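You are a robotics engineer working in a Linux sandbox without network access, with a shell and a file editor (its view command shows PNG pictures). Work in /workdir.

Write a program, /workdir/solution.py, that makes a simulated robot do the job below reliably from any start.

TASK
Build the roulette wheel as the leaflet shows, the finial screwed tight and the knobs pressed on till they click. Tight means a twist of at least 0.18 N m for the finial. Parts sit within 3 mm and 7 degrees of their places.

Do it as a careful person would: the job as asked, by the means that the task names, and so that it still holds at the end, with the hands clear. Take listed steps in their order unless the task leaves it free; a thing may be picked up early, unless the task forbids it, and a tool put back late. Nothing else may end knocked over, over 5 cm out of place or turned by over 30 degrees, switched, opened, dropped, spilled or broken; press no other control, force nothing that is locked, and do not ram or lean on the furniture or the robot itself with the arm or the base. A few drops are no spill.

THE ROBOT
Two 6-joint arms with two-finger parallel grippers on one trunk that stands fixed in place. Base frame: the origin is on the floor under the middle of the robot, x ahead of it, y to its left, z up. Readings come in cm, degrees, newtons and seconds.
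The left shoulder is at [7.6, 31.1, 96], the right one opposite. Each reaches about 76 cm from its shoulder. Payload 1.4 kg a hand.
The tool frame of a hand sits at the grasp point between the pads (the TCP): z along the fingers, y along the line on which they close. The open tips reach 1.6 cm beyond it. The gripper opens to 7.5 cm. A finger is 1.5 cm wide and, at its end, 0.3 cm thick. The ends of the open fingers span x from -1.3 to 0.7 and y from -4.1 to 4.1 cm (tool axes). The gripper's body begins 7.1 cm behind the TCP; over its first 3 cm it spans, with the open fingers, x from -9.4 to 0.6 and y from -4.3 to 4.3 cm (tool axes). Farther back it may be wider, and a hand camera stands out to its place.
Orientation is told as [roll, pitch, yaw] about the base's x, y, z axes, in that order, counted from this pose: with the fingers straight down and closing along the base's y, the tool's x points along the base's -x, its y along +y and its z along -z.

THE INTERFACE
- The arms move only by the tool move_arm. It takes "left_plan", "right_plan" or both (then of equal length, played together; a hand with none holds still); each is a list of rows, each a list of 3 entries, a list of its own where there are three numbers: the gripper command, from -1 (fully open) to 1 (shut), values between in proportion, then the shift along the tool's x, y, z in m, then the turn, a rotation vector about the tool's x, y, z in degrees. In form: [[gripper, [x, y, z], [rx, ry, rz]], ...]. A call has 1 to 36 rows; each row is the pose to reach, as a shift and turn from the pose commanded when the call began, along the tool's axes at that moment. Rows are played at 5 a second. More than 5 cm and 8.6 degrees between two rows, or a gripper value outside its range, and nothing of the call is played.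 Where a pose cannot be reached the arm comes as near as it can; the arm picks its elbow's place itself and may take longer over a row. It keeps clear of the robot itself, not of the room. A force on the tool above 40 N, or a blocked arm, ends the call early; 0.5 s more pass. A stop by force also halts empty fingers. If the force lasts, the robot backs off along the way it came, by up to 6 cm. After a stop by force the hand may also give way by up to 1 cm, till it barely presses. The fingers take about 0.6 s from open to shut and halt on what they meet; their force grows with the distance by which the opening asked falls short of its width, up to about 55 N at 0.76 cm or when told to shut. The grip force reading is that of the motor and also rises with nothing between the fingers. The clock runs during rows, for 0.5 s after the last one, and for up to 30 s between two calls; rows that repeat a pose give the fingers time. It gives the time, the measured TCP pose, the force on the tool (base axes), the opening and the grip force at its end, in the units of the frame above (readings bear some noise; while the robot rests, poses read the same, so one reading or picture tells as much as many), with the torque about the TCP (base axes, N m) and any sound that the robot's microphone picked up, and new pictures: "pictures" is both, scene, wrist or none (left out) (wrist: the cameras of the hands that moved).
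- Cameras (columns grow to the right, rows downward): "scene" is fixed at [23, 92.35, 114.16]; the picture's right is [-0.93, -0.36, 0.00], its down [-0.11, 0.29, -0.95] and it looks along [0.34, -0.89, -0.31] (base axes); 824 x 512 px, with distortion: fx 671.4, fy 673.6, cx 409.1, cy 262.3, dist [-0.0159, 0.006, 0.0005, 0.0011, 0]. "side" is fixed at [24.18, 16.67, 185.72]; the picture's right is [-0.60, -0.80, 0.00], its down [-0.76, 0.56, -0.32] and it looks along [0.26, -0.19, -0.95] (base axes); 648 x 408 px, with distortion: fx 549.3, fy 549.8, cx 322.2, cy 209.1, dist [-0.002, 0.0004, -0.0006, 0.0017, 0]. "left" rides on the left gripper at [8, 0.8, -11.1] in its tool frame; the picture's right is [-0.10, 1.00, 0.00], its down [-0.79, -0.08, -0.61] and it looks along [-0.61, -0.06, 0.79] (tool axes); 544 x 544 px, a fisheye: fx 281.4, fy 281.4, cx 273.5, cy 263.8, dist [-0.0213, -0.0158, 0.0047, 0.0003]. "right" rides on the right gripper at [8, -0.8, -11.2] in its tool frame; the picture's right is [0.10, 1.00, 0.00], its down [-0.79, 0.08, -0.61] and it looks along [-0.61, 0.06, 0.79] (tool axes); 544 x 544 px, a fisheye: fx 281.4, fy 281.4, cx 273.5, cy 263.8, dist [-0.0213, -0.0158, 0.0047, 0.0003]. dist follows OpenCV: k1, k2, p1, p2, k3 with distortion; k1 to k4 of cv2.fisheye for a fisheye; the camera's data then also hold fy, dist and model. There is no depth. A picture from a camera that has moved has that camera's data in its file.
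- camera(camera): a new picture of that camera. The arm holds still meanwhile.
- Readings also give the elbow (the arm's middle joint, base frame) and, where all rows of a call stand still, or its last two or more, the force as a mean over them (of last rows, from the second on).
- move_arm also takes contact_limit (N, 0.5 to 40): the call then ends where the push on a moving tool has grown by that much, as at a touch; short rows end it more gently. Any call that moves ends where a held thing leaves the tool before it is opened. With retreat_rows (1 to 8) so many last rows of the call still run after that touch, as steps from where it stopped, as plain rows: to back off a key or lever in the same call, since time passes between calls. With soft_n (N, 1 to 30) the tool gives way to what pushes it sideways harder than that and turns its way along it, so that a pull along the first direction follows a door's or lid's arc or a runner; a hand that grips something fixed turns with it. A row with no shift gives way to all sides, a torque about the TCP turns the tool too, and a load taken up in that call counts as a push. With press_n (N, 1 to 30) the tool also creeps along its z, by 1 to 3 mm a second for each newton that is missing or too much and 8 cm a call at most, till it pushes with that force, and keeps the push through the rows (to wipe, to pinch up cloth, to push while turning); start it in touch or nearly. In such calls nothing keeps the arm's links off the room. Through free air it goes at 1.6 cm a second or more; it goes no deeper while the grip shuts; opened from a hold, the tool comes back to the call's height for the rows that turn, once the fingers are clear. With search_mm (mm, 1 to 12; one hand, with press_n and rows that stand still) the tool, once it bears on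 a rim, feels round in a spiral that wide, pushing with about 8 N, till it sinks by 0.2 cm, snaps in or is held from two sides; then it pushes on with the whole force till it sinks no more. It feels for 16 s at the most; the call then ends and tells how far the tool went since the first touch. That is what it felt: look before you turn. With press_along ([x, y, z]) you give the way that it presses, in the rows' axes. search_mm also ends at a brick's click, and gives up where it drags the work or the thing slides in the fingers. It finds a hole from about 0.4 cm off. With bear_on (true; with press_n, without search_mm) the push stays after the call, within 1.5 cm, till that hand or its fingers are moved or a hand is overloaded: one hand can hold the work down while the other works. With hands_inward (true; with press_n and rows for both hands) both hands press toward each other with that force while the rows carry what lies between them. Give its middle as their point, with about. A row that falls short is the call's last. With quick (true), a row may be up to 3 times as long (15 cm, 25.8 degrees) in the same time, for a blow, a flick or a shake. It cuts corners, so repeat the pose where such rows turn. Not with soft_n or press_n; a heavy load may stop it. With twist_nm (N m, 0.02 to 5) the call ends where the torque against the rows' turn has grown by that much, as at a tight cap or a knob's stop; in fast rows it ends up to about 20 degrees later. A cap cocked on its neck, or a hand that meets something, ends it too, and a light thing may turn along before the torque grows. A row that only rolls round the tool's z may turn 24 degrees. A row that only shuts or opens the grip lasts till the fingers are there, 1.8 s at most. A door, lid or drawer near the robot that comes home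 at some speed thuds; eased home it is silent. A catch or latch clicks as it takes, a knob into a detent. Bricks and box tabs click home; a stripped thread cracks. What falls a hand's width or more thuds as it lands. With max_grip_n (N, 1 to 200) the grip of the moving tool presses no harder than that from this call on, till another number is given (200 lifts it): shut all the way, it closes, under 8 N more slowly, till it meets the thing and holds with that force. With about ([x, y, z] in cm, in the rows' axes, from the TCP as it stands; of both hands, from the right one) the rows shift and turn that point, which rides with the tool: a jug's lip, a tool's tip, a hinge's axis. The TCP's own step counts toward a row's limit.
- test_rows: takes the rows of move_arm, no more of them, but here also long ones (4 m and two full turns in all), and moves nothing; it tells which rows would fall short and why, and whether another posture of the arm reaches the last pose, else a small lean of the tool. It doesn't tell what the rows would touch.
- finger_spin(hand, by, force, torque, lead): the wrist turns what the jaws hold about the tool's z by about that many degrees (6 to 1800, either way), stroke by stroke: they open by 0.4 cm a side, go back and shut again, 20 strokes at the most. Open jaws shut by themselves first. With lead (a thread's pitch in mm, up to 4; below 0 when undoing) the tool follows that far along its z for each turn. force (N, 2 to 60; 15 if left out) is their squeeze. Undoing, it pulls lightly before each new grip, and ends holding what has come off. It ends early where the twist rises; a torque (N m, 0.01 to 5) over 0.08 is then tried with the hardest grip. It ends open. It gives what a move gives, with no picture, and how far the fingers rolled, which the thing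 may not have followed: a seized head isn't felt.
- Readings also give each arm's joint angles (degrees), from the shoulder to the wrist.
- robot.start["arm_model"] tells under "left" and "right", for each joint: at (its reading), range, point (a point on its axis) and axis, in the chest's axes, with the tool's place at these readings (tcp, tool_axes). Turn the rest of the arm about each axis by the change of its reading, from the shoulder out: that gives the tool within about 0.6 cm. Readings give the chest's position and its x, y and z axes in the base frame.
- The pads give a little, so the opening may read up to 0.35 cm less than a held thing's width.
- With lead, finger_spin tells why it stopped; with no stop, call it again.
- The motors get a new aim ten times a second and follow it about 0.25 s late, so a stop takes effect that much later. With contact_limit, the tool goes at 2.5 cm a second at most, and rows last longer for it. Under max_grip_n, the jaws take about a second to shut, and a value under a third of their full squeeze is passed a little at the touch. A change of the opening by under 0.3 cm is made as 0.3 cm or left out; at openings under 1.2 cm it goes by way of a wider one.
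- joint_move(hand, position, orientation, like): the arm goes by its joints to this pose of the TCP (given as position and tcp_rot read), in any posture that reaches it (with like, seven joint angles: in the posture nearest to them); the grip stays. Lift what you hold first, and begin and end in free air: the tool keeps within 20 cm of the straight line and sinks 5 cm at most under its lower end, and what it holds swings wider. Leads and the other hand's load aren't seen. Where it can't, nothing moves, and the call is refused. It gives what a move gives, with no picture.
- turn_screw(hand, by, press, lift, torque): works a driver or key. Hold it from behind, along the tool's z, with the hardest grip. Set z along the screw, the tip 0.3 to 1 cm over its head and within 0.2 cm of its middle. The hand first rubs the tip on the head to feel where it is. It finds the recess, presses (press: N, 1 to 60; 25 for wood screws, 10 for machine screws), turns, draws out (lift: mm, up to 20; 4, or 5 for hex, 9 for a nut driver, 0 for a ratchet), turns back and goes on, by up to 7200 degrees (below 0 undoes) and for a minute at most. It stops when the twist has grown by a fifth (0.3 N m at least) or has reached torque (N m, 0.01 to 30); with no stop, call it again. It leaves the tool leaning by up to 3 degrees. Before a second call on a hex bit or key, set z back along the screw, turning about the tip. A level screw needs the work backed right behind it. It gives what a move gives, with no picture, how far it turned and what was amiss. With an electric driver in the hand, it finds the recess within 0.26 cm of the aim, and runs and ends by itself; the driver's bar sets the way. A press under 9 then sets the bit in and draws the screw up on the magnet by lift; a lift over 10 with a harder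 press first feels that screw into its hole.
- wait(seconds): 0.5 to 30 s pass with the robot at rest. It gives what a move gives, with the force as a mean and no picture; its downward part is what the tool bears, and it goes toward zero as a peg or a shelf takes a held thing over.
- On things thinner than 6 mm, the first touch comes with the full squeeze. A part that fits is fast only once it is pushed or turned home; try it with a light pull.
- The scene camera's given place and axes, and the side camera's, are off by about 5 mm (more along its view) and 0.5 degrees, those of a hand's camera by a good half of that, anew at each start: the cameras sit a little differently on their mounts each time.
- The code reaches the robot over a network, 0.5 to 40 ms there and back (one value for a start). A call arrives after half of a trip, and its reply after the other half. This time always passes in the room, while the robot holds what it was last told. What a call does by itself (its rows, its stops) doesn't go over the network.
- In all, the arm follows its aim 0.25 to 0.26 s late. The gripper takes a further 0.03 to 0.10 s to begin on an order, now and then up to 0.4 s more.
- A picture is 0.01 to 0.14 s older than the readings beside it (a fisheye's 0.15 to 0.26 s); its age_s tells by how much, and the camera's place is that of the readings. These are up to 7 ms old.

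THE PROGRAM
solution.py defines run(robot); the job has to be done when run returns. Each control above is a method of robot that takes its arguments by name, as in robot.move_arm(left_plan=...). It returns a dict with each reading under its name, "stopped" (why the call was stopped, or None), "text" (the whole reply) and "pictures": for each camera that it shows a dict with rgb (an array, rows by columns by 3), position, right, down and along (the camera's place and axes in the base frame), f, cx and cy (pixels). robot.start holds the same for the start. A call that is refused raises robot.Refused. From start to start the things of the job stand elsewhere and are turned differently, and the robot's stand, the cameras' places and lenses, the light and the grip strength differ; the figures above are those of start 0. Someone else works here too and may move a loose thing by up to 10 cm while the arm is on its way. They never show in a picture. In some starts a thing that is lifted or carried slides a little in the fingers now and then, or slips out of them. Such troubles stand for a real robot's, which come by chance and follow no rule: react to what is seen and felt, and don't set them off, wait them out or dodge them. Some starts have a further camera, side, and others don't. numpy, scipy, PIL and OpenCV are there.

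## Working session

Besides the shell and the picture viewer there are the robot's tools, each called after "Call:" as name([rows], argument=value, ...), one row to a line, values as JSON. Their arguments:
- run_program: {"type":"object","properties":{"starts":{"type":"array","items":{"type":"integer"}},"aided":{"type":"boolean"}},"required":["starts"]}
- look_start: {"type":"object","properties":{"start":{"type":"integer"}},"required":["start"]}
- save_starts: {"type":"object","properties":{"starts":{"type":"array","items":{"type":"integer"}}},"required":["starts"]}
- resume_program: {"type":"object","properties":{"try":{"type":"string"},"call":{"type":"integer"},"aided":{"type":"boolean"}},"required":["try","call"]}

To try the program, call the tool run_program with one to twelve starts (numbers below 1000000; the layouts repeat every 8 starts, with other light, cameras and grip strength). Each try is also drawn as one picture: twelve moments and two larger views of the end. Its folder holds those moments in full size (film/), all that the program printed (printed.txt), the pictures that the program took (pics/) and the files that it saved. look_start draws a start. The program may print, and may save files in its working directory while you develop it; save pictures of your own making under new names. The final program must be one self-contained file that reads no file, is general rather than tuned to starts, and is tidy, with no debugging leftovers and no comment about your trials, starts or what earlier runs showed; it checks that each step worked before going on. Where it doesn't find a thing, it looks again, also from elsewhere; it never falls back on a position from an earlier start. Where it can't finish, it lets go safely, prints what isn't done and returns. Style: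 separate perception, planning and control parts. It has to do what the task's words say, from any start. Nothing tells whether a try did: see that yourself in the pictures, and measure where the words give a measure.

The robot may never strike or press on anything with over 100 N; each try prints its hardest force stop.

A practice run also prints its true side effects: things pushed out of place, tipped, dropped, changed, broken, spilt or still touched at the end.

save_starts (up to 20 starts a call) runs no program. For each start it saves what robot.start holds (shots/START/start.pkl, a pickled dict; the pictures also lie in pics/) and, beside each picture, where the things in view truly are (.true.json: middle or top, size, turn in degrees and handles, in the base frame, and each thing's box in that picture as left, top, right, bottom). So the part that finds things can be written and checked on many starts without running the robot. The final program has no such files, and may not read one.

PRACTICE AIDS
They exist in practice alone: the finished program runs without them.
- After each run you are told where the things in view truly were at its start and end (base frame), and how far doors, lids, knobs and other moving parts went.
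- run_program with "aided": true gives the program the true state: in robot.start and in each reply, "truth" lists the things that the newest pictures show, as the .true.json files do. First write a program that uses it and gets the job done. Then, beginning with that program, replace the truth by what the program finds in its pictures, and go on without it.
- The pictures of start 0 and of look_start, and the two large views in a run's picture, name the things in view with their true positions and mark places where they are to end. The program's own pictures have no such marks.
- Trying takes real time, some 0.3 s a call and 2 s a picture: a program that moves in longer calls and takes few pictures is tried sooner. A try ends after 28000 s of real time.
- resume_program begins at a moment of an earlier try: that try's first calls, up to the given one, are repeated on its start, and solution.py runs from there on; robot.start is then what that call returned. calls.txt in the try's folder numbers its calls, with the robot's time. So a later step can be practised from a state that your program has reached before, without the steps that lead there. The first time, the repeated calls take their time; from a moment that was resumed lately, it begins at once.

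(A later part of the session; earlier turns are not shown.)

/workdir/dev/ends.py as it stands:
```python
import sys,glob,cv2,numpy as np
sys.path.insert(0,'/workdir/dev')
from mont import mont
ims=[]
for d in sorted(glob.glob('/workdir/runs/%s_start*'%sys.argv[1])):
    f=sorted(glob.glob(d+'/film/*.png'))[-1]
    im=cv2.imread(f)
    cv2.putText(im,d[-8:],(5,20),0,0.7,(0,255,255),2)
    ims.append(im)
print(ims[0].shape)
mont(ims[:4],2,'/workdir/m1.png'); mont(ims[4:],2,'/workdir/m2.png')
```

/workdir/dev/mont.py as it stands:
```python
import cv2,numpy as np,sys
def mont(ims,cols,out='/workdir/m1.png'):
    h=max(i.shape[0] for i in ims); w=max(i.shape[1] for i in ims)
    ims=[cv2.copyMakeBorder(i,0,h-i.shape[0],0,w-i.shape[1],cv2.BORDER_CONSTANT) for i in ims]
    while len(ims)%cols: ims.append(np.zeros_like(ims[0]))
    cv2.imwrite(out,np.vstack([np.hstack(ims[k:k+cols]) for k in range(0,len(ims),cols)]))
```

View /workdir/m1.png

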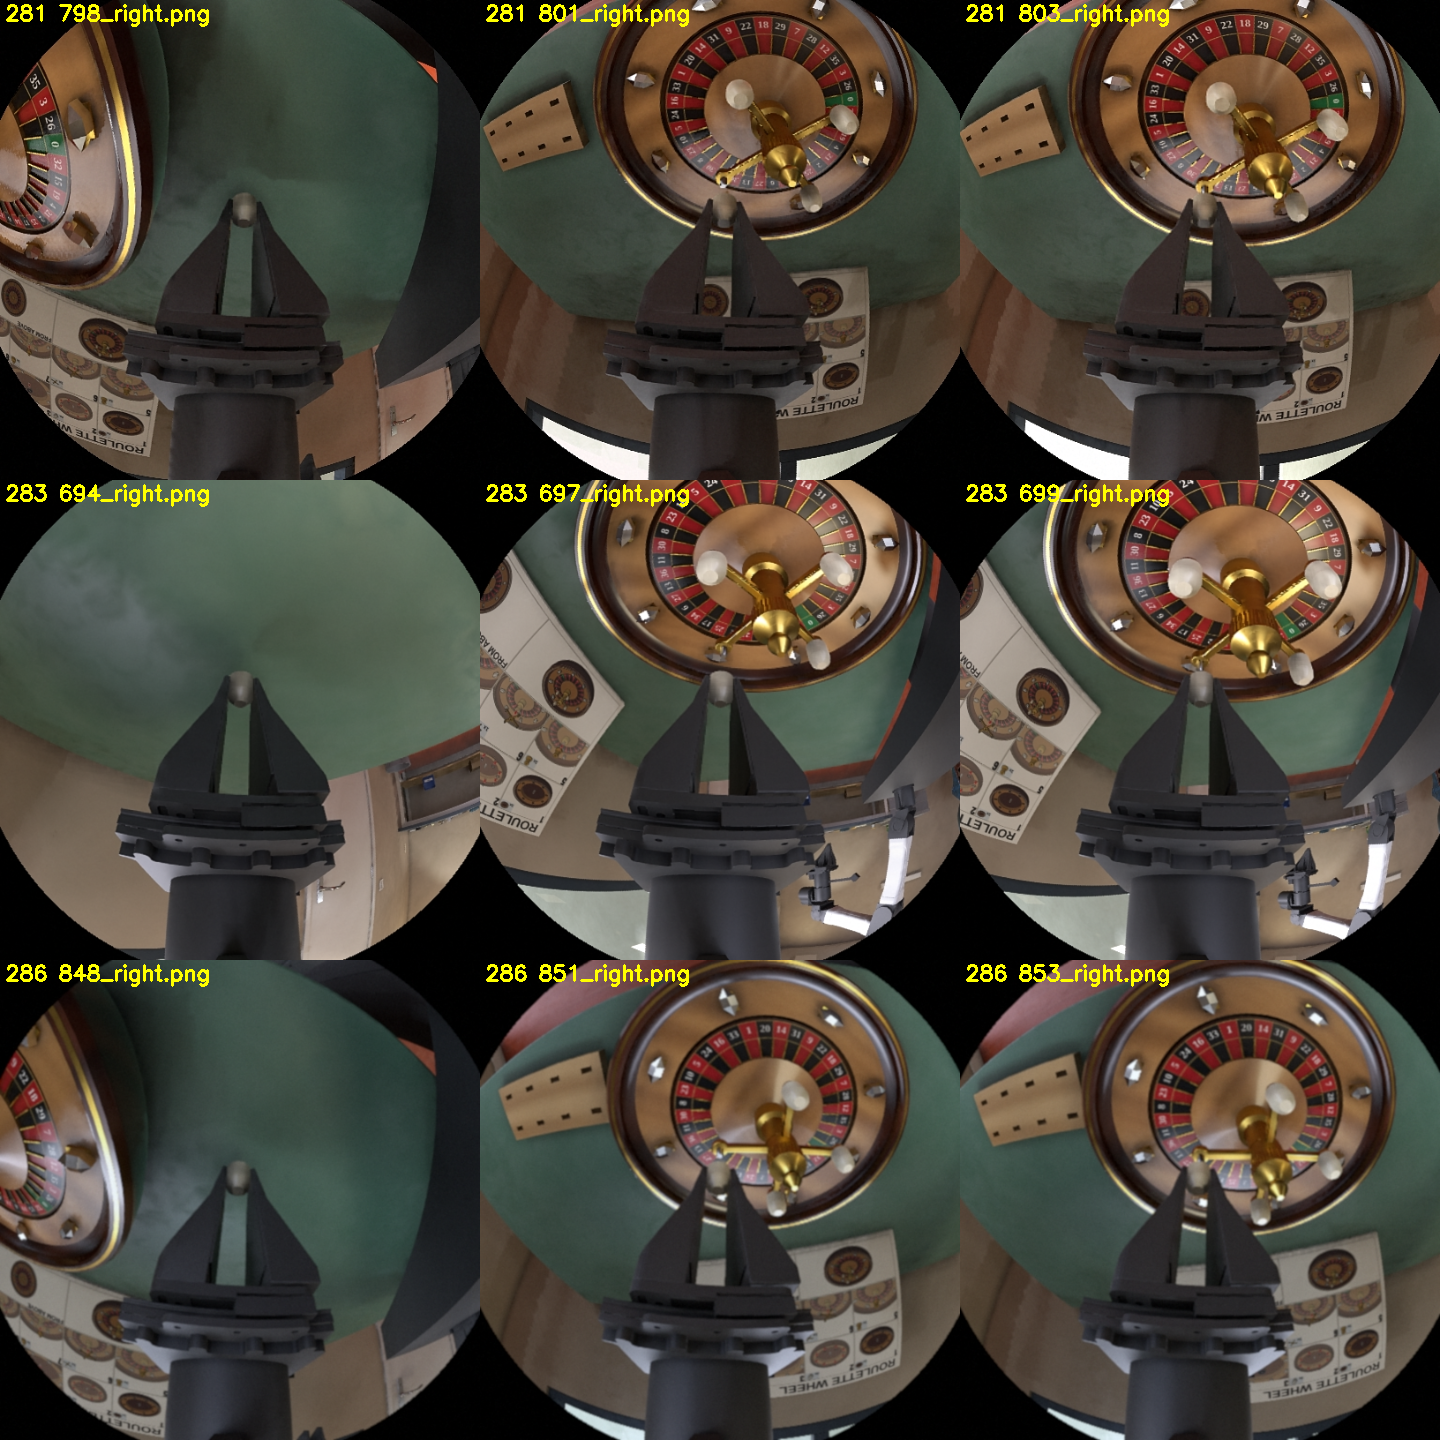

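View /workdir/runs/065_start283/film.png

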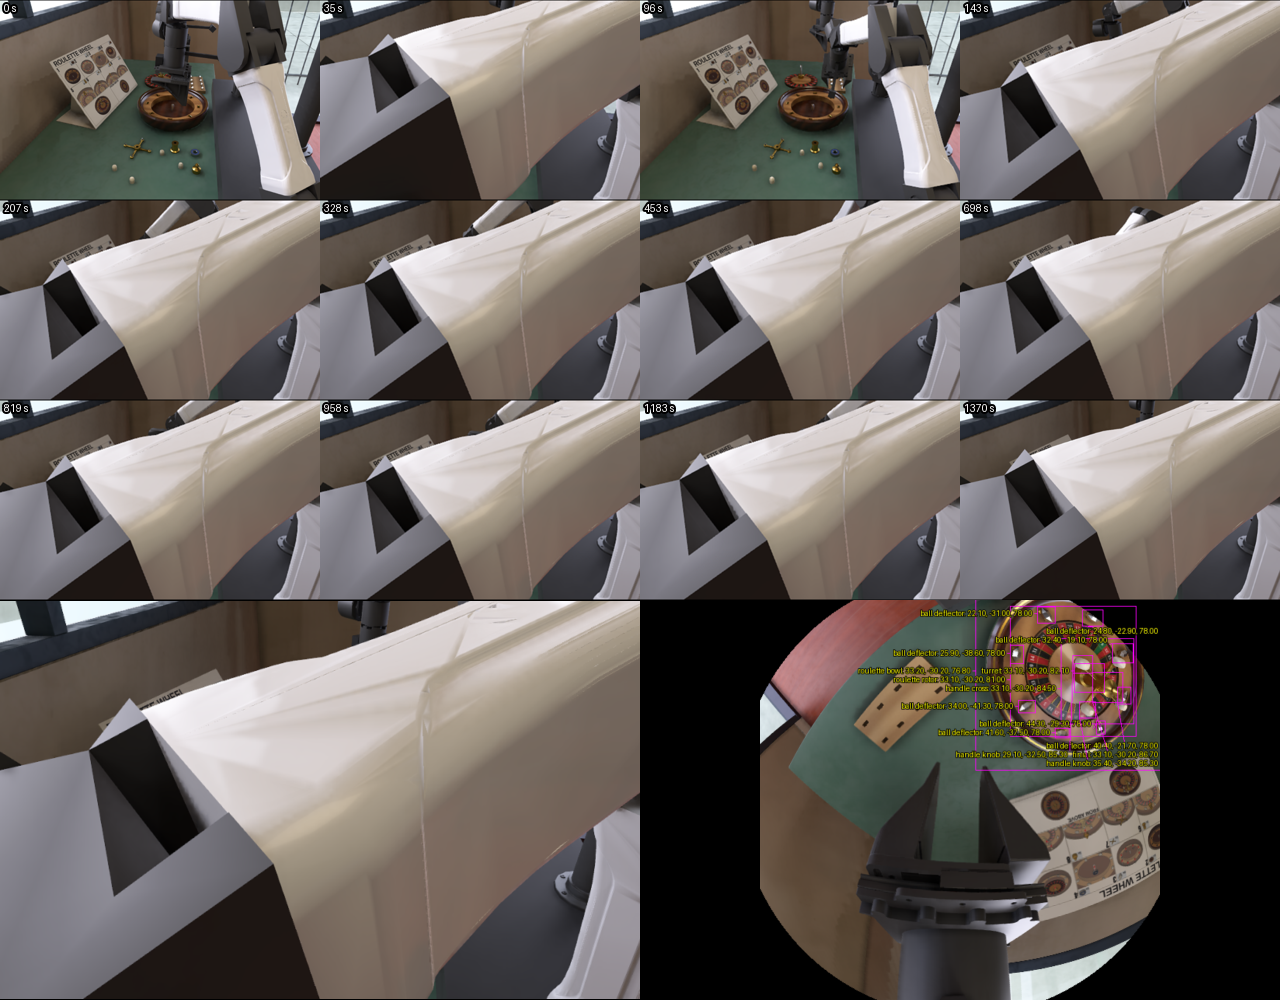

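Call:
run_program(starts=[288,289,290,291,292,293,294,295])

```text
start 288: the program ran to its end; ended at 1840 s after 810 calls; force stops 0; side effects: none; picture: runs/066_start288/film.png
truly, at the start (base frame, cm): roulette bowl middle [59.9, 4.3, 76.8], turned -91.0 degrees; ball bearing middle [49.1, 28.5, 74.5], turned -85.0 degrees; roulette rotor middle [67.3, -22.5, 79.0], turned -92.0 degrees; turret middle [42.5, 28.5, 75.7], turned -119.0 degrees; handle cross middle [65.0, 27.5, 74.7], turned -45.0 degrees; ball deflector middle [48.8, -19.2, 76.0], turned -89.0 degrees; ball deflector middle [48.9, -23.8, 76.0], turned -89.0 degrees; ball deflector middle [48.9, -28.4, 76.0], turned -89.0 degrees; ball deflector middle [49.0, -33.0, 76.0], turned -89.0 degrees; ball deflector middle [53.8, -19.2, 76.0], turned -89.0 degrees; ball deflector middle [53.9, -23.8, 76.0], turned -89.0 degrees; ball deflector middle [53.9, -28.4, 76.0], turned -89.0 degrees; ball deflector middle [54.0, -33.0, 76.0], turned -89.0 degrees; finial middle [46.6, 34.2, 75.7], turned -92.0 degrees; handle knob middle [55.1, 36.3, 74.9], turned -79.0 degrees; handle knob middle [56.8, 44.1, 74.9], turned -95.0 degrees
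truly, at the end (base frame, cm): roulette bowl middle [50.3, 8.8, 76.8], turned 114.0 degrees; ball bearing middle [50.4, 8.7, 75.5], turned 3.0 degrees; roulette rotor middle [50.4, 8.7, 81.0], turned -101.0 degrees; turret middle [50.4, 8.8, 82.1], turned 175.0 degrees; handle cross middle [50.5, 8.8, 84.5], turned -115.0 degrees; ball deflector middle [45.9, 19.0, 78.0], turned 24.0 degrees; ball deflector middle [54.4, 19.2, 78.0], turned 69.0 degrees; ball deflector middle [46.3, -1.6, 78.0], turned -111.0 degrees; ball deflector middle [60.7, 4.7, 78.0], turned 158.0 degrees; ball deflector middle [60.6, 13.3, 78.0], turned 114.0 degrees; ball deflector middle [54.8, -1.5, 78.0], turned 24.0 degrees; ball deflector middle [39.9, 12.8, 78.0], turned 159.0 degrees; ball deflector middle [40.1, 4.3, 78.0], turned 113.0 degrees; finial middle [50.4, 8.7, 86.7], turned -176.0 degrees; handle knob middle [48.5, 4.6, 85.3], turned 55.0 degrees; handle knob middle [52.4, 13.0, 85.3], turned 106.0 degrees
The wheel is built.

start 289: the program ran to its end; ended at 1878 s after 822 calls; force stops 0; side effects: none; picture: runs/066_start289/film.png
truly, at the start (base frame, cm): roulette bowl middle [47.4, 4.2, 76.8], turned -45.0 degrees; ball bearing middle [17.7, 12.0, 74.5], turned -66.0 degrees; roulette rotor middle [71.6, -11.0, 79.0], turned -41.0 degrees; turret middle [27.6, 14.7, 75.7], turned -43.0 degrees; handle cross middle [33.5, 22.9, 74.7], turned -23.0 degrees; ball deflector middle [53.6, -22.8, 76.0], turned -48.0 degrees; ball deflector middle [56.7, -26.2, 76.0], turned -48.0 degrees; ball deflector middle [59.8, -29.6, 76.0], turned -48.0 degrees; ball deflector middle [62.8, -33.0, 76.0], turned -48.0 degrees; ball deflector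 middle [57.3, -19.4, 76.0], turned -48.0 degrees; ball deflector middle [60.4, -22.9, 76.0], turned -48.0 degrees; ball deflector middle [63.5, -26.3, 76.0], turned -48.0 degrees; ball deflector middle [66.6, -29.7, 76.0], turned -48.0 degrees; finial middle [23.7, 7.0, 75.7], turned -18.0 degrees; handle knob middle [17.4, 20.2, 74.9], turned -43.0 degrees; handle knob middle [20.9, 18.1, 74.9], turned -16.0 degrees
truly, at the end (base frame, cm): roulette bowl middle [40.7, -3.7, 76.8], turned 65.0 degrees; ball bearing middle [40.7, -3.7, 75.5], turned 169.0 degrees; roulette rotor middle [40.7, -3.7, 81.0], turned 158.0 degrees; turret middle [40.7, -3.8, 82.1], turned 108.0 degrees; handle cross middle [40.7, -3.8, 84.5], turned 87.0 degrees; ball deflector middle [50.9, -8.4, 78.0], turned 65.0 degrees; ball deflector middle [36.1, -13.8, 78.0], turned 155.0 degrees; ball deflector middle [45.4, 6.4, 78.0], turned 154.0 degrees; ball deflector middle [30.3, -7.6, 78.0], turned 20.0 degrees; ball deflector middle [51.2, 0.1, 78.0], turned -160.0 degrees; ball deflector middle [44.6, -14.2, 78.0], turned 111.0 degrees; ball deflector middle [30.6, 0.9, 78.0], turned 65.0 degrees; ball deflector middle [36.8, 6.7, 78.0], turned 111.0 degrees; finial middle [40.7, -3.7, 86.7], turned 127.0 degrees; handle knob middle [45.3, -4.0, 85.3], turned -74.0 degrees; handle knob middle [40.4, -8.4, 85.3], turned 23.0 degrees
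The wheel is built.

start 290: the program ran to its end; ended at 1424 s after 655 calls; force stops 0; side effects: none; picture: runs/066_start290/film.png
truly, at the start (base frame, cm): roulette bowl middle [34.1, -30.6, 76.8], turned -91.0 degrees; ball bearing middle [17.6, -7.5, 74.5], turned -86.0 degrees; roulette rotor middle [42.3, -59.8, 79.0], turned -89.0 degrees; turret middle [28.1, -7.8, 75.7], turned -94.0 degrees; handle cross middle [43.6, -6.9, 74.7], turned -18.0 degrees; ball deflector middle [22.8, -51.2, 76.0], turned -100.0 degrees; ball deflector middle [22.0, -55.7, 76.0], turned -100.0 degrees; ball deflector middle [21.2, -60.3, 76.0], turned -100.0 degrees; ball deflector middle [20.4, -64.8, 76.0], turned -100.0 degrees; ball deflector middle [27.7, -52.1, 76.0], turned -100.0 degrees; ball deflector middle [26.9, -56.6, 76.0], turned -100.0 degrees; ball deflector middle [26.1, -61.2, 76.0], turned -100.0 degrees; ball deflector middle [25.3, -65.7, 76.0], turned -100.0 degrees; finial middle [18.2, 0.9, 75.7], turned -86.0 degrees; handle knob middle [26.8, -12.2, 74.9], turned -75.0 degrees; handle knob middle [40.9, 8.2, 74.9], turned -94.0 degrees
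truly, at the end (base frame, cm): roulette bowl middle [34.1, -30.6, 76.8], turned -91.0 degrees; ball bearing middle [34.2, -30.6, 75.5], turned 45.0 degrees; roulette rotor middle [34.2, -30.6, 81.0], turned 125.0 degrees; turret middle [34.1, -30.6, 82.1], turned 39.0 degrees; handle cross middle [34.2, -30.7, 84.5], turned 128.0 degrees; ball deflector middle [41.8, -38.6, 78.0], turned -47.0 degrees; ball deflector middle [26.4, -22.6, 78.0], turned -46.0 degrees; ball deflector middle [45.3, -30.9, 78.0], turned -91.0 degrees; ball deflector middle [23.0, -30.4, 78.0], turned 89.0 degrees; ball deflector middle [34.4, -19.5, 78.0], turned -1.0 degrees; ball deflector middle [33.9, -41.8, 78.0], turned -1.0 degrees; ball deflector middle [42.2, -22.9, 78.0], turned 45.0 degrees; ball deflector middle [26.1, -38.3, 78.0], turned 44.0 degrees; finial middle [34.2, -30.6, 86.7], turned 74.0 degrees; handle knob middle [37.8, -27.8, 85.3], turned -127.0 degrees; handle knob middle [37.0, -34.3, 85.3], turned -148.0 degrees
The wheel is built.

start 291: the program ran to its end; ended at 1454 s after 670 calls; force stops 0; side effects: none; picture: runs/066_start291/film.png
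truly, at the start (base frame, cm): roulette bowl middle [32.9, -30.8, 76.8], turned -89.0 degrees; ball bearing middle [22.3, -5.6, 74.5], turned -118.0 degrees; roulette rotor middle [42.8, -61.1, 79.0], turned -94.0 degrees; turret middle [29.3, -6.4, 75.7], turned -73.0 degrees; handle cross middle [42.5, -4.9, 74.7], turned -10.0 degrees; ball deflector middle [20.3, -52.5, 76.0], turned -84.0 degrees; ball deflector middle [20.7, -57.1, 76.0], turned -84.0 degrees; ball deflector middle [21.2, -61.7, 76.0], turned -84.0 degrees; ball deflector middle [21.6, -66.3, 76.0], turned -84.0 degrees; ball deflector middle [25.3, -52.0, 76.0], turned -84.0 degrees; ball deflector middle [25.7, -56.6, 76.0], turned -84.0 degrees; ball deflector middle [26.2, -61.2, 76.0], turned -84.0 degrees; ball deflector middle [26.6, -65.8, 76.0], turned -84.0 degrees; finial middle [21.7, 2.2, 75.7], turned -79.0 degrees; handle knob middle [33.5, -3.7, 74.9], turned -86.0 degrees; handle knob middle [40.5, 9.4, 74.9], turned -102.0 degrees
truly, at the end (base frame, cm): roulette bowl middle [33.0, -32.1, 76.8], turned -130.0 degrees; ball bearing middle [32.9, -32.1, 75.5], turned -45.0 degrees; roulette rotor middle [32.9, -32.1, 81.0], turned 110.0 degrees; turret middle [32.9, -32.1, 82.1], turned 46.0 degrees; handle cross middle [32.9, -32.1, 84.5], turned 117.0 degrees; ball deflector middle [34.0, -43.2, 78.0], turned -84.0 degrees; ball deflector middle [32.0, -20.9, 78.0], turned -85.0 degrees; ball deflector middle [21.9, -33.0, 78.0], turned 6.0 degrees; ball deflector middle [41.5, -39.3, 78.0], turned -131.0 degrees; ball deflector middle [24.5, -24.9, 78.0], turned 50.0 degrees; ball deflector middle [40.2, -23.6, 78.0], turned -40.0 degrees; ball deflector middle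 [25.8, -40.6, 78.0], turned -40.0 degrees; ball deflector middle [44.1, -31.1, 78.0], turned 5.0 degrees; finial middle [32.9, -32.1, 86.7], turned 31.0 degrees; handle knob middle [28.8, -34.2, 85.3], turned -139.0 degrees; handle knob middle [34.9, -36.2, 85.3], turned -162.0 degrees
The wheel is built.

start 292: the program ran to its end; ended at 1740 s after 748 calls; force stops 0; side effects: none; picture: runs/066_start292/film.png
truly, at the start (base frame, cm): roulette bowl middle [45.7, 2.4, 76.8], turned -46.0 degrees; ball bearing middle [22.5, 9.0, 74.5], turned -54.0 degrees; roulette rotor middle [72.7, -15.3, 79.0], turned -39.0 degrees; turret middle [26.4, 15.0, 75.7], turned -63.0 degrees; handle cross middle [33.6, 23.0, 74.7], turned 0.0 degrees; ball deflector middle [50.3, -26.1, 76.0], turned -41.0 degrees; ball deflector middle [53.8, -29.1, 76.0], turned -41.0 degrees; ball deflector middle [57.3, -32.1, 76.0], turned -41.0 degrees; ball deflector middle [60.7, -35.1, 76.0], turned -41.0 degrees; ball deflector middle [53.6, -22.3, 76.0], turned -41.0 degrees; ball deflector middle [57.0, -25.3, 76.0], turned -41.0 degrees; ball deflector middle [60.5, -28.3, 76.0], turned -41.0 degrees; ball deflector middle [64.0, -31.3, 76.0], turned -41.0 degrees; finial middle [18.4, 5.9, 75.7], turned -54.0 degrees; handle knob middle [18.1, 15.0, 74.9], turned -52.0 degrees; handle knob middle [24.1, 35.5, 74.9], turned -17.0 degrees
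truly, at the end (base frame, cm): roulette bowl middle [42.3, -3.9, 76.8], turned 9.0 degrees; ball bearing middle [42.3, -3.9, 75.5], turned 86.0 degrees; roulette rotor middle [42.3, -3.9, 81.0], turned 111.0 degrees; turret middle [42.2, -3.9, 82.1], turned 30.0 degrees; handle cross middle [42.2, -3.9, 84.5], turned 125.0 degrees; ball deflector middle [51.3, -10.5, 78.0], turned 144.0 degrees; ball deflector middle [44.0, -14.9, 78.0], turned 9.0 degrees; ball deflector middle [33.3, 2.6, 78.0], turned 144.0 degrees; ball deflector middle [48.9, 5.0, 78.0], turned 54.0 degrees; ball deflector middle [35.7, -13.0, 78.0], turned 54.0 degrees; ball deflector middle [53.3, -2.3, 78.0], turned 99.0 degrees; ball deflector middle [31.3, -5.7, 78.0], turned 98.0 degrees; ball deflector middle [40.6, 7.1, 78.0], turned 8.0 degrees; finial middle [42.3, -3.9, 86.7], turned 152.0 degrees; handle knob middle [38.5, -6.6, 85.3], turned 30.0 degrees; handle knob middle [46.0, -1.3, 85.3], turned 37.0 degrees
The wheel is built.

start 293: the program ran to its end; ended at 1443 s after 663 calls; force stops 0; side effects: none; picture: runs/066_start293/film.png
truly, at the start (base frame, cm): roulette bowl middle [32.8, -30.3, 76.8], turned -91.0 degrees; ball bearing middle [24.6, -5.4, 74.5], turned -119.0 degrees; roulette rotor middle [43.0, -58.8, 79.0], turned -90.0 degrees; turret middle [29.2, -11.8, 75.7], turned -83.0 degrees; handle cross middle [45.7, -6.5, 74.7], turned -51.0 degrees; ball deflector middle [24.5, -50.3, 76.0], turned -104.0 degrees; ball deflector middle [23.3, -54.7, 76.0], turned -104.0 degrees; ball deflector middle [22.2, -59.2, 76.0], turned -104.0 degrees; ball deflector middle [21.0, -63.6, 76.0], turned -104.0 degrees; ball deflector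 middle [29.3, -51.5, 76.0], turned -104.0 degrees; ball deflector middle [28.2, -56.0, 76.0], turned -104.0 degrees; ball deflector middle [27.0, -60.4, 76.0], turned -104.0 degrees; ball deflector middle [25.9, -64.9, 76.0], turned -104.0 degrees; finial middle [19.9, -11.7, 75.7], turned -106.0 degrees; handle knob middle [30.9, -2.9, 74.9], turned -66.0 degrees; handle knob middle [17.0, -5.1, 74.9], turned -126.0 degrees
truly, at the end (base frame, cm): roulette bowl middle [32.3, -31.7, 76.8], turned -146.0 degrees; ball bearing middle [32.3, -31.7, 75.5], turned -106.0 degrees; roulette rotor middle [32.4, -31.7, 81.0], turned 115.0 degrees; turret middle [32.4, -31.7, 82.1], turned 45.0 degrees; handle cross middle [32.3, -31.7, 84.5], turned 120.0 degrees; ball deflector middle [23.1, -38.0, 78.0], turned -56.0 degrees; ball deflector middle [43.3, -33.8, 78.0], turned -11.0 degrees; ball deflector middle [34.4, -20.8, 78.0], turned -101.0 degrees; ball deflector middle [38.6, -40.9, 78.0], turned 34.0 degrees; ball deflector middle [26.1, -22.5, 78.0], turned 35.0 degrees; ball deflector middle [41.6, -25.5, 78.0], turned -56.0 degrees; ball deflector middle [30.2, -42.6, 78.0], turned -101.0 degrees; ball deflector middle [21.4, -29.7, 78.0], turned -11.0 degrees; finial middle [32.4, -31.7, 86.7], turned 33.0 degrees; handle knob middle [30.0, -27.7, 85.3], turned -114.0 degrees; handle knob middle [28.3, -34.0, 85.3], turned -161.0 degrees
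The wheel is built.

start 294: the program ran to its end; ended at 1872 s after 813 calls; force stops 0; side effects: none; picture: runs/066_start294/film.png
truly, at the start (base frame, cm): roulette bowl middle [47.5, 4.5, 76.8], turned -43.0 degrees; ball bearing middle [22.4, 11.8, 74.5], turned -20.0 degrees; roulette rotor middle [71.6, -14.8, 79.0], turned -51.0 degrees; turret middle [27.0, 14.7, 75.7], turned -44.0 degrees; handle cross middle [34.8, 28.4, 74.7], turned 2.0 degrees; ball deflector middle [51.2, -22.8, 76.0], turned -54.0 degrees; ball deflector middle [53.9, -26.5, 76.0], turned -54.0 degrees; ball deflector middle [56.7, -30.2, 76.0], turned -54.0 degrees; ball deflector middle [59.4, -33.9, 76.0], turned -54.0 degrees; ball deflector middle [55.2, -19.9, 76.0], turned -54.0 degrees; ball deflector middle [58.0, -23.6, 76.0], turned -54.0 degrees; ball deflector middle [60.7, -27.3, 76.0], turned -54.0 degrees; ball deflector middle [63.4, -31.0, 76.0], turned -54.0 degrees; finial middle [20.5, 2.8, 75.7], turned -9.0 degrees; handle knob middle [18.2, 20.9, 74.9], turned -31.0 degrees; handle knob middle [19.8, 16.8, 74.9], turned -56.0 degrees
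truly, at the end (base frame, cm): roulette bowl middle [44.0, -4.4, 76.8], turned 10.0 degrees; ball bearing middle [44.0, -4.3, 75.5], turned 82.0 degrees; roulette rotor middle [44.0, -4.3, 81.0], turned 94.0 degrees; turret middle [43.9, -4.4, 82.1], turned 49.0 degrees; handle cross middle [43.9, -4.3, 84.5], turned 125.0 degrees; ball deflector middle [53.1, -10.9, 78.0], turned 145.0 degrees; ball deflector middle [45.8, -15.4, 78.0], turned 10.0 degrees; ball deflector middle [32.9, -6.3, 78.0], turned 100.0 degrees; ball deflector middle [54.9, -2.5, 78.0], turned 99.0 degrees; ball deflector middle [37.5, -13.4, 78.0], turned 56.0 degrees; ball deflector middle [50.4, 4.7, 78.0], turned 55.0 degrees; ball deflector middle [34.8, 2.1, 78.0], turned -36.0 degrees; ball deflector middle [42.1, 6.6, 78.0], turned 9.0 degrees; finial middle [44.0, -4.3, 86.7], turned 19.0 degrees; handle knob middle [40.1, -7.0, 85.3], turned -78.0 degrees; handle knob middle [46.5, -8.1, 85.3], turned 153.0 degrees
The wheel is built.

start 295: the program ran to its end; ended at 1558 s after 713 calls; force stops 0; side effects: none; picture: runs/066_start295/film.png
truly, at the start (base frame, cm): roulette bowl middle [33.8, -30.9, 76.8], turned -92.0 degrees; ball bearing middle [18.9, -9.2, 74.5], turned -76.0 degrees; roulette rotor middle [43.0, -59.0, 79.0], turned -83.0 degrees; turret middle [29.5, -7.8, 75.7], turned -116.0 degrees; handle cross middle [40.0, -7.5, 74.7], turned -45.0 degrees; ball deflector middle [19.9, -52.4, 76.0], turned -80.0 degrees; ball deflector middle [20.7, -57.0, 76.0], turned -80.0 degrees; ball deflector middle [21.4, -61.5, 76.0], turned -80.0 degrees; ball deflector middle [22.2, -66.0, 76.0], turned -80.0 degrees; ball deflector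 middle [24.8, -51.6, 76.0], turned -80.0 degrees; ball deflector middle [25.6, -56.1, 76.0], turned -80.0 degrees; ball deflector middle [26.4, -60.6, 76.0], turned -80.0 degrees; ball deflector middle [27.2, -65.2, 76.0], turned -80.0 degrees; finial middle [18.4, -1.0, 75.7], turned -115.0 degrees; handle knob middle [26.7, -3.2, 74.9], turned -78.0 degrees; handle knob middle [32.1, 7.7, 74.9], turned -60.0 degrees
truly, at the end (base frame, cm): roulette bowl middle [33.8, -30.9, 76.8], turned -92.0 degrees; ball bearing middle [33.8, -30.9, 75.5], turned 59.0 degrees; roulette rotor middle [33.8, -30.8, 81.0], turned 91.0 degrees; turret middle [33.7, -30.8, 82.1], turned -26.0 degrees; handle cross middle [33.7, -30.8, 84.5], turned 87.0 degrees; ball deflector middle [34.2, -19.7, 78.0], turned -1.0 degrees; ball deflector middle [26.2, -22.7, 78.0], turned -47.0 degrees; ball deflector middle [22.7, -30.5, 78.0], turned -93.0 degrees; ball deflector middle [45.0, -31.2, 78.0], turned 88.0 degrees; ball deflector middle [33.5, -42.0, 78.0], turned -2.0 degrees; ball deflector middle [41.5, -39.0, 78.0], turned -47.0 degrees; ball deflector middle [42.0, -23.2, 78.0], turned 43.0 degrees; ball deflector middle [25.7, -38.5, 78.0], turned 43.0 degrees; finial middle [33.8, -30.8, 86.7], turned -8.0 degrees; handle knob middle [38.3, -31.1, 85.3], turned -148.0 degrees; handle knob middle [33.5, -35.4, 85.3], turned -129.0 degrees
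The wheel is built.
```

```bash
cd /workdir; python dev/ends.py 066; cmp solution.py runs/066_start288/solution.py && cmp solution.py runs/065_start280/solution.py && echo same
```

```text
(400, 640, 3)
same
```

View /workdir/m1.png

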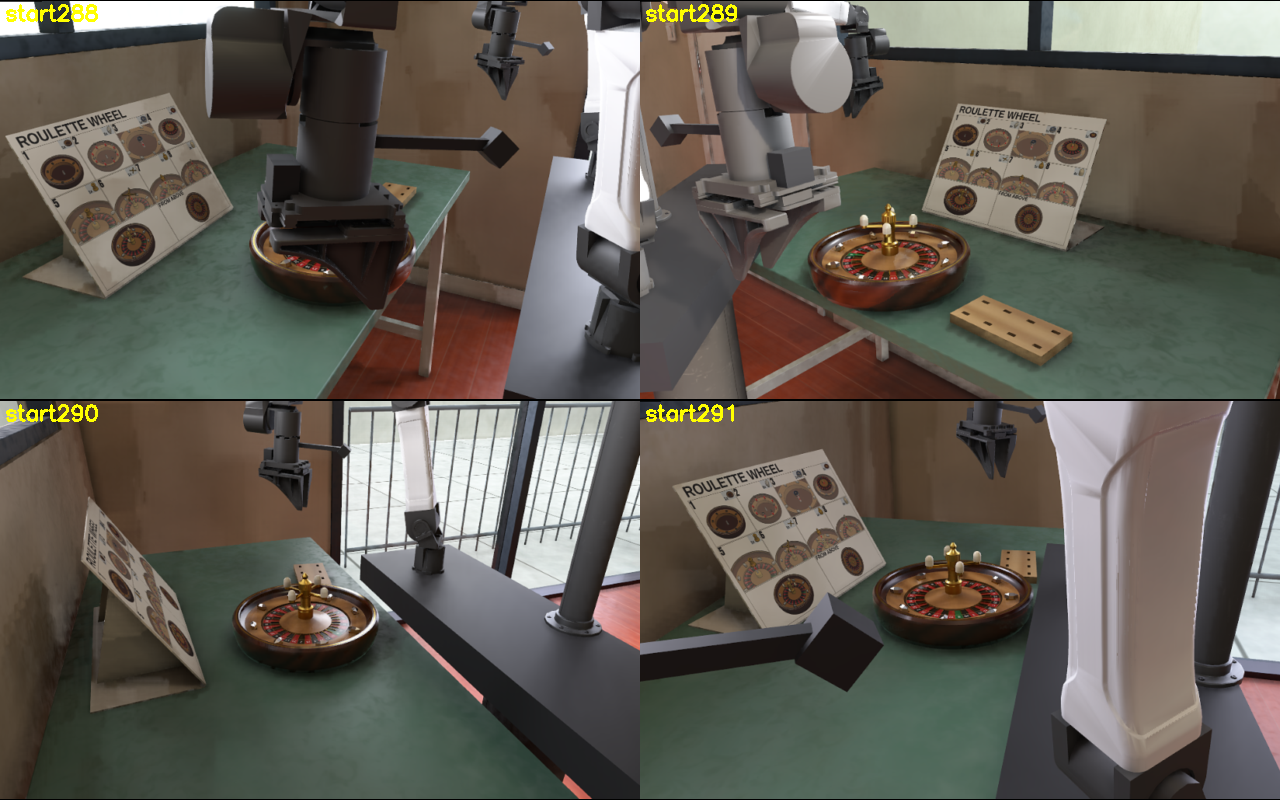

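View /workdir/m2.png

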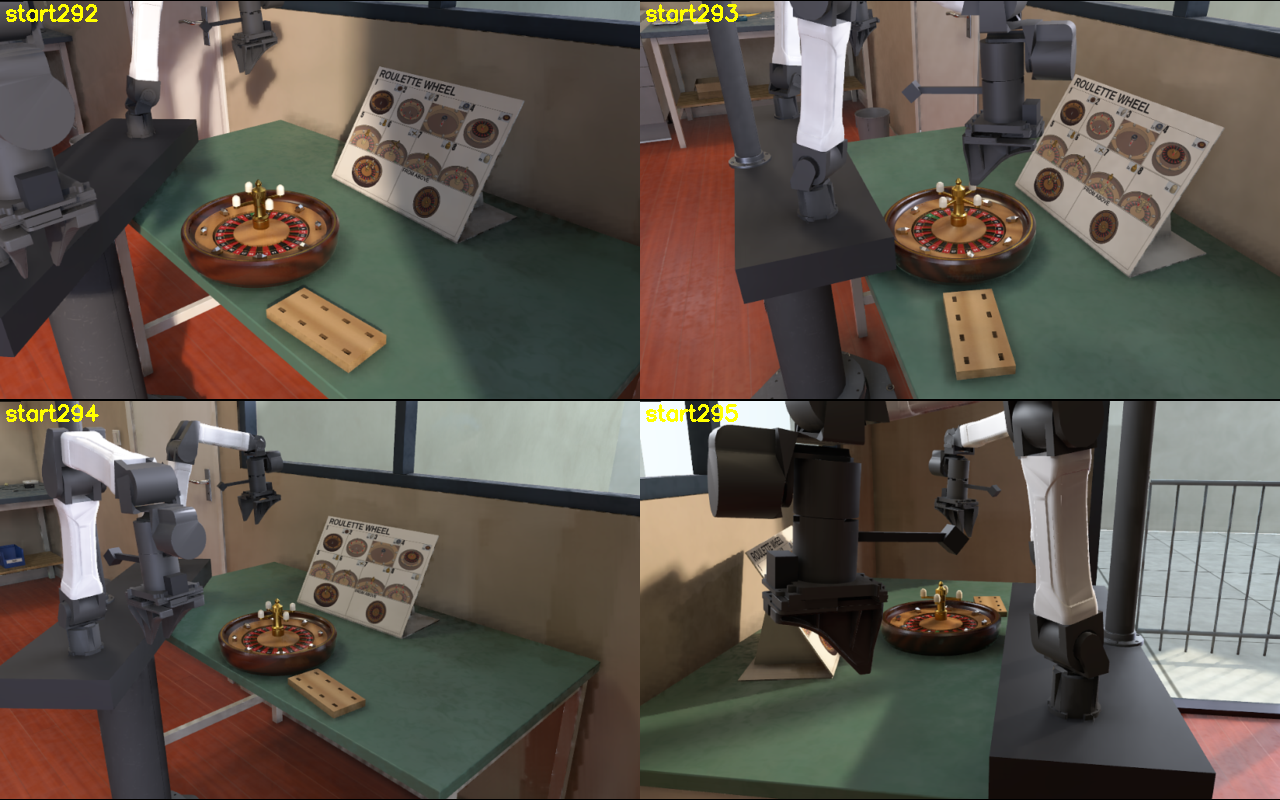

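```bash
cd /workdir; cat runs/066_start295/pics/$(ls runs/066_start295/pics | grep json | sed -n 20p); echo; grep -n "def \|^class " src/8*.py src/9*.py | cut -c1-150 | head -120
```

```text
{"position": [24.88, -1.91, 103.04], "right": [-0.1185, 0.9915, -0.0543], "down": [0.8952, 0.1304, 0.4262], "along": [0.4297, 0.0019, -0.903], "f": 281.4, "cx": 273.5, "cy": 263.8, "fy": 281.4, "dist": [-0.0213, -0.0158, 0.0047, 0.0003], "model": "fisheye", "age_s": 0.23}
src/80_fitter.py:1:class Fitter:
src/80_fitter.py:7:    def __init__(self, cell):
src/80_fitter.py:10:    def look(self, arm, *trackers, yaws=(0.0,)):
src/80_fitter.py:24:    def approach(self, grasp):
src/80_fitter.py:49:    def take(self, grasp):
src/80_fitter.py:70:    def let_go(self, arm, thing):
src/80_fitter.py:79:    def hand_for(grasp, place):
src/80_fitter.py:87:    def put(self, grasp):
src/80_fitter.py:93:    def set_down(self, grasp):
src/80_fitter.py:107:    def seat(self, grasp):
src/80_fitter.py:113:        def hand():
src/80_fitter.py:138:    def enter(self, arm, pose, kind):
src/80_fitter.py:164:    def click_on(self, arm, pose, seat):
src/80_fitter.py:178:    def start_thread(self, arm, pose, seat):
src/80_fitter.py:185:    def confirm(self, arm, part, tracker):
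src/85_turner.py:1:class Turner:
src/85_turner.py:4:    def __init__(self, cell, fitter):
src/85_turner.py:8:    def surround(self, arm, finial, yaw, lean, tipped=np.eye(4)):
src/85_turner.py:12:        def hand(yaw):
src/85_turner.py:25:    def grip_finial(arm):
src/85_turner.py:30:    def run_down(self, finial):
src/85_turner.py:47:        def aims(rows, push=0.0):
src/85_turner.py:66:    def tighten(self, finial):
src/85_turner.py:96:    def twist_home(self, finial, stroke, tipped):
src/85_turner.py:117:    def spin(self, finial, angle):
src/85_turner.py:130:    def find_cross(self):
src/85_turner.py:147:    def shift_bowl(self, shift):
src/90_job.py:1:class Job:
src/90_job.py:6:    def __init__(self, robot):
src/90_job.py:14:    def build(self):
src/90_job.py:29:    def advance(self):
src/90_job.py:45:    def fetch(self, kind):
src/90_job.py:63:    def attempt(self, action, grasp):
src/90_job.py:71:    def finish_carry(self, arm):
src/90_job.py:83:    def shift_bowl(self, awkwardness, turns):
src/90_job.py:90:    def turn_slots_near(self):
src/90_job.py:95:    def worker(self):
src/90_job.py:100:    def draw_bowl_in(self):
src/90_job.py:103:    def make_room(self, part):
src/90_job.py:109:    def screw(self):
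src/90_job.py:116:    def present_pin(self):
src/90_job.py:127:    def back_off(self):
src/90_job.py:133:    def recover(self, trouble):
src/90_job.py:148:    def stand_down(self):
src/90_job.py:161:    def left_undone(self):
src/90_job.py:166:def run(robot):
```

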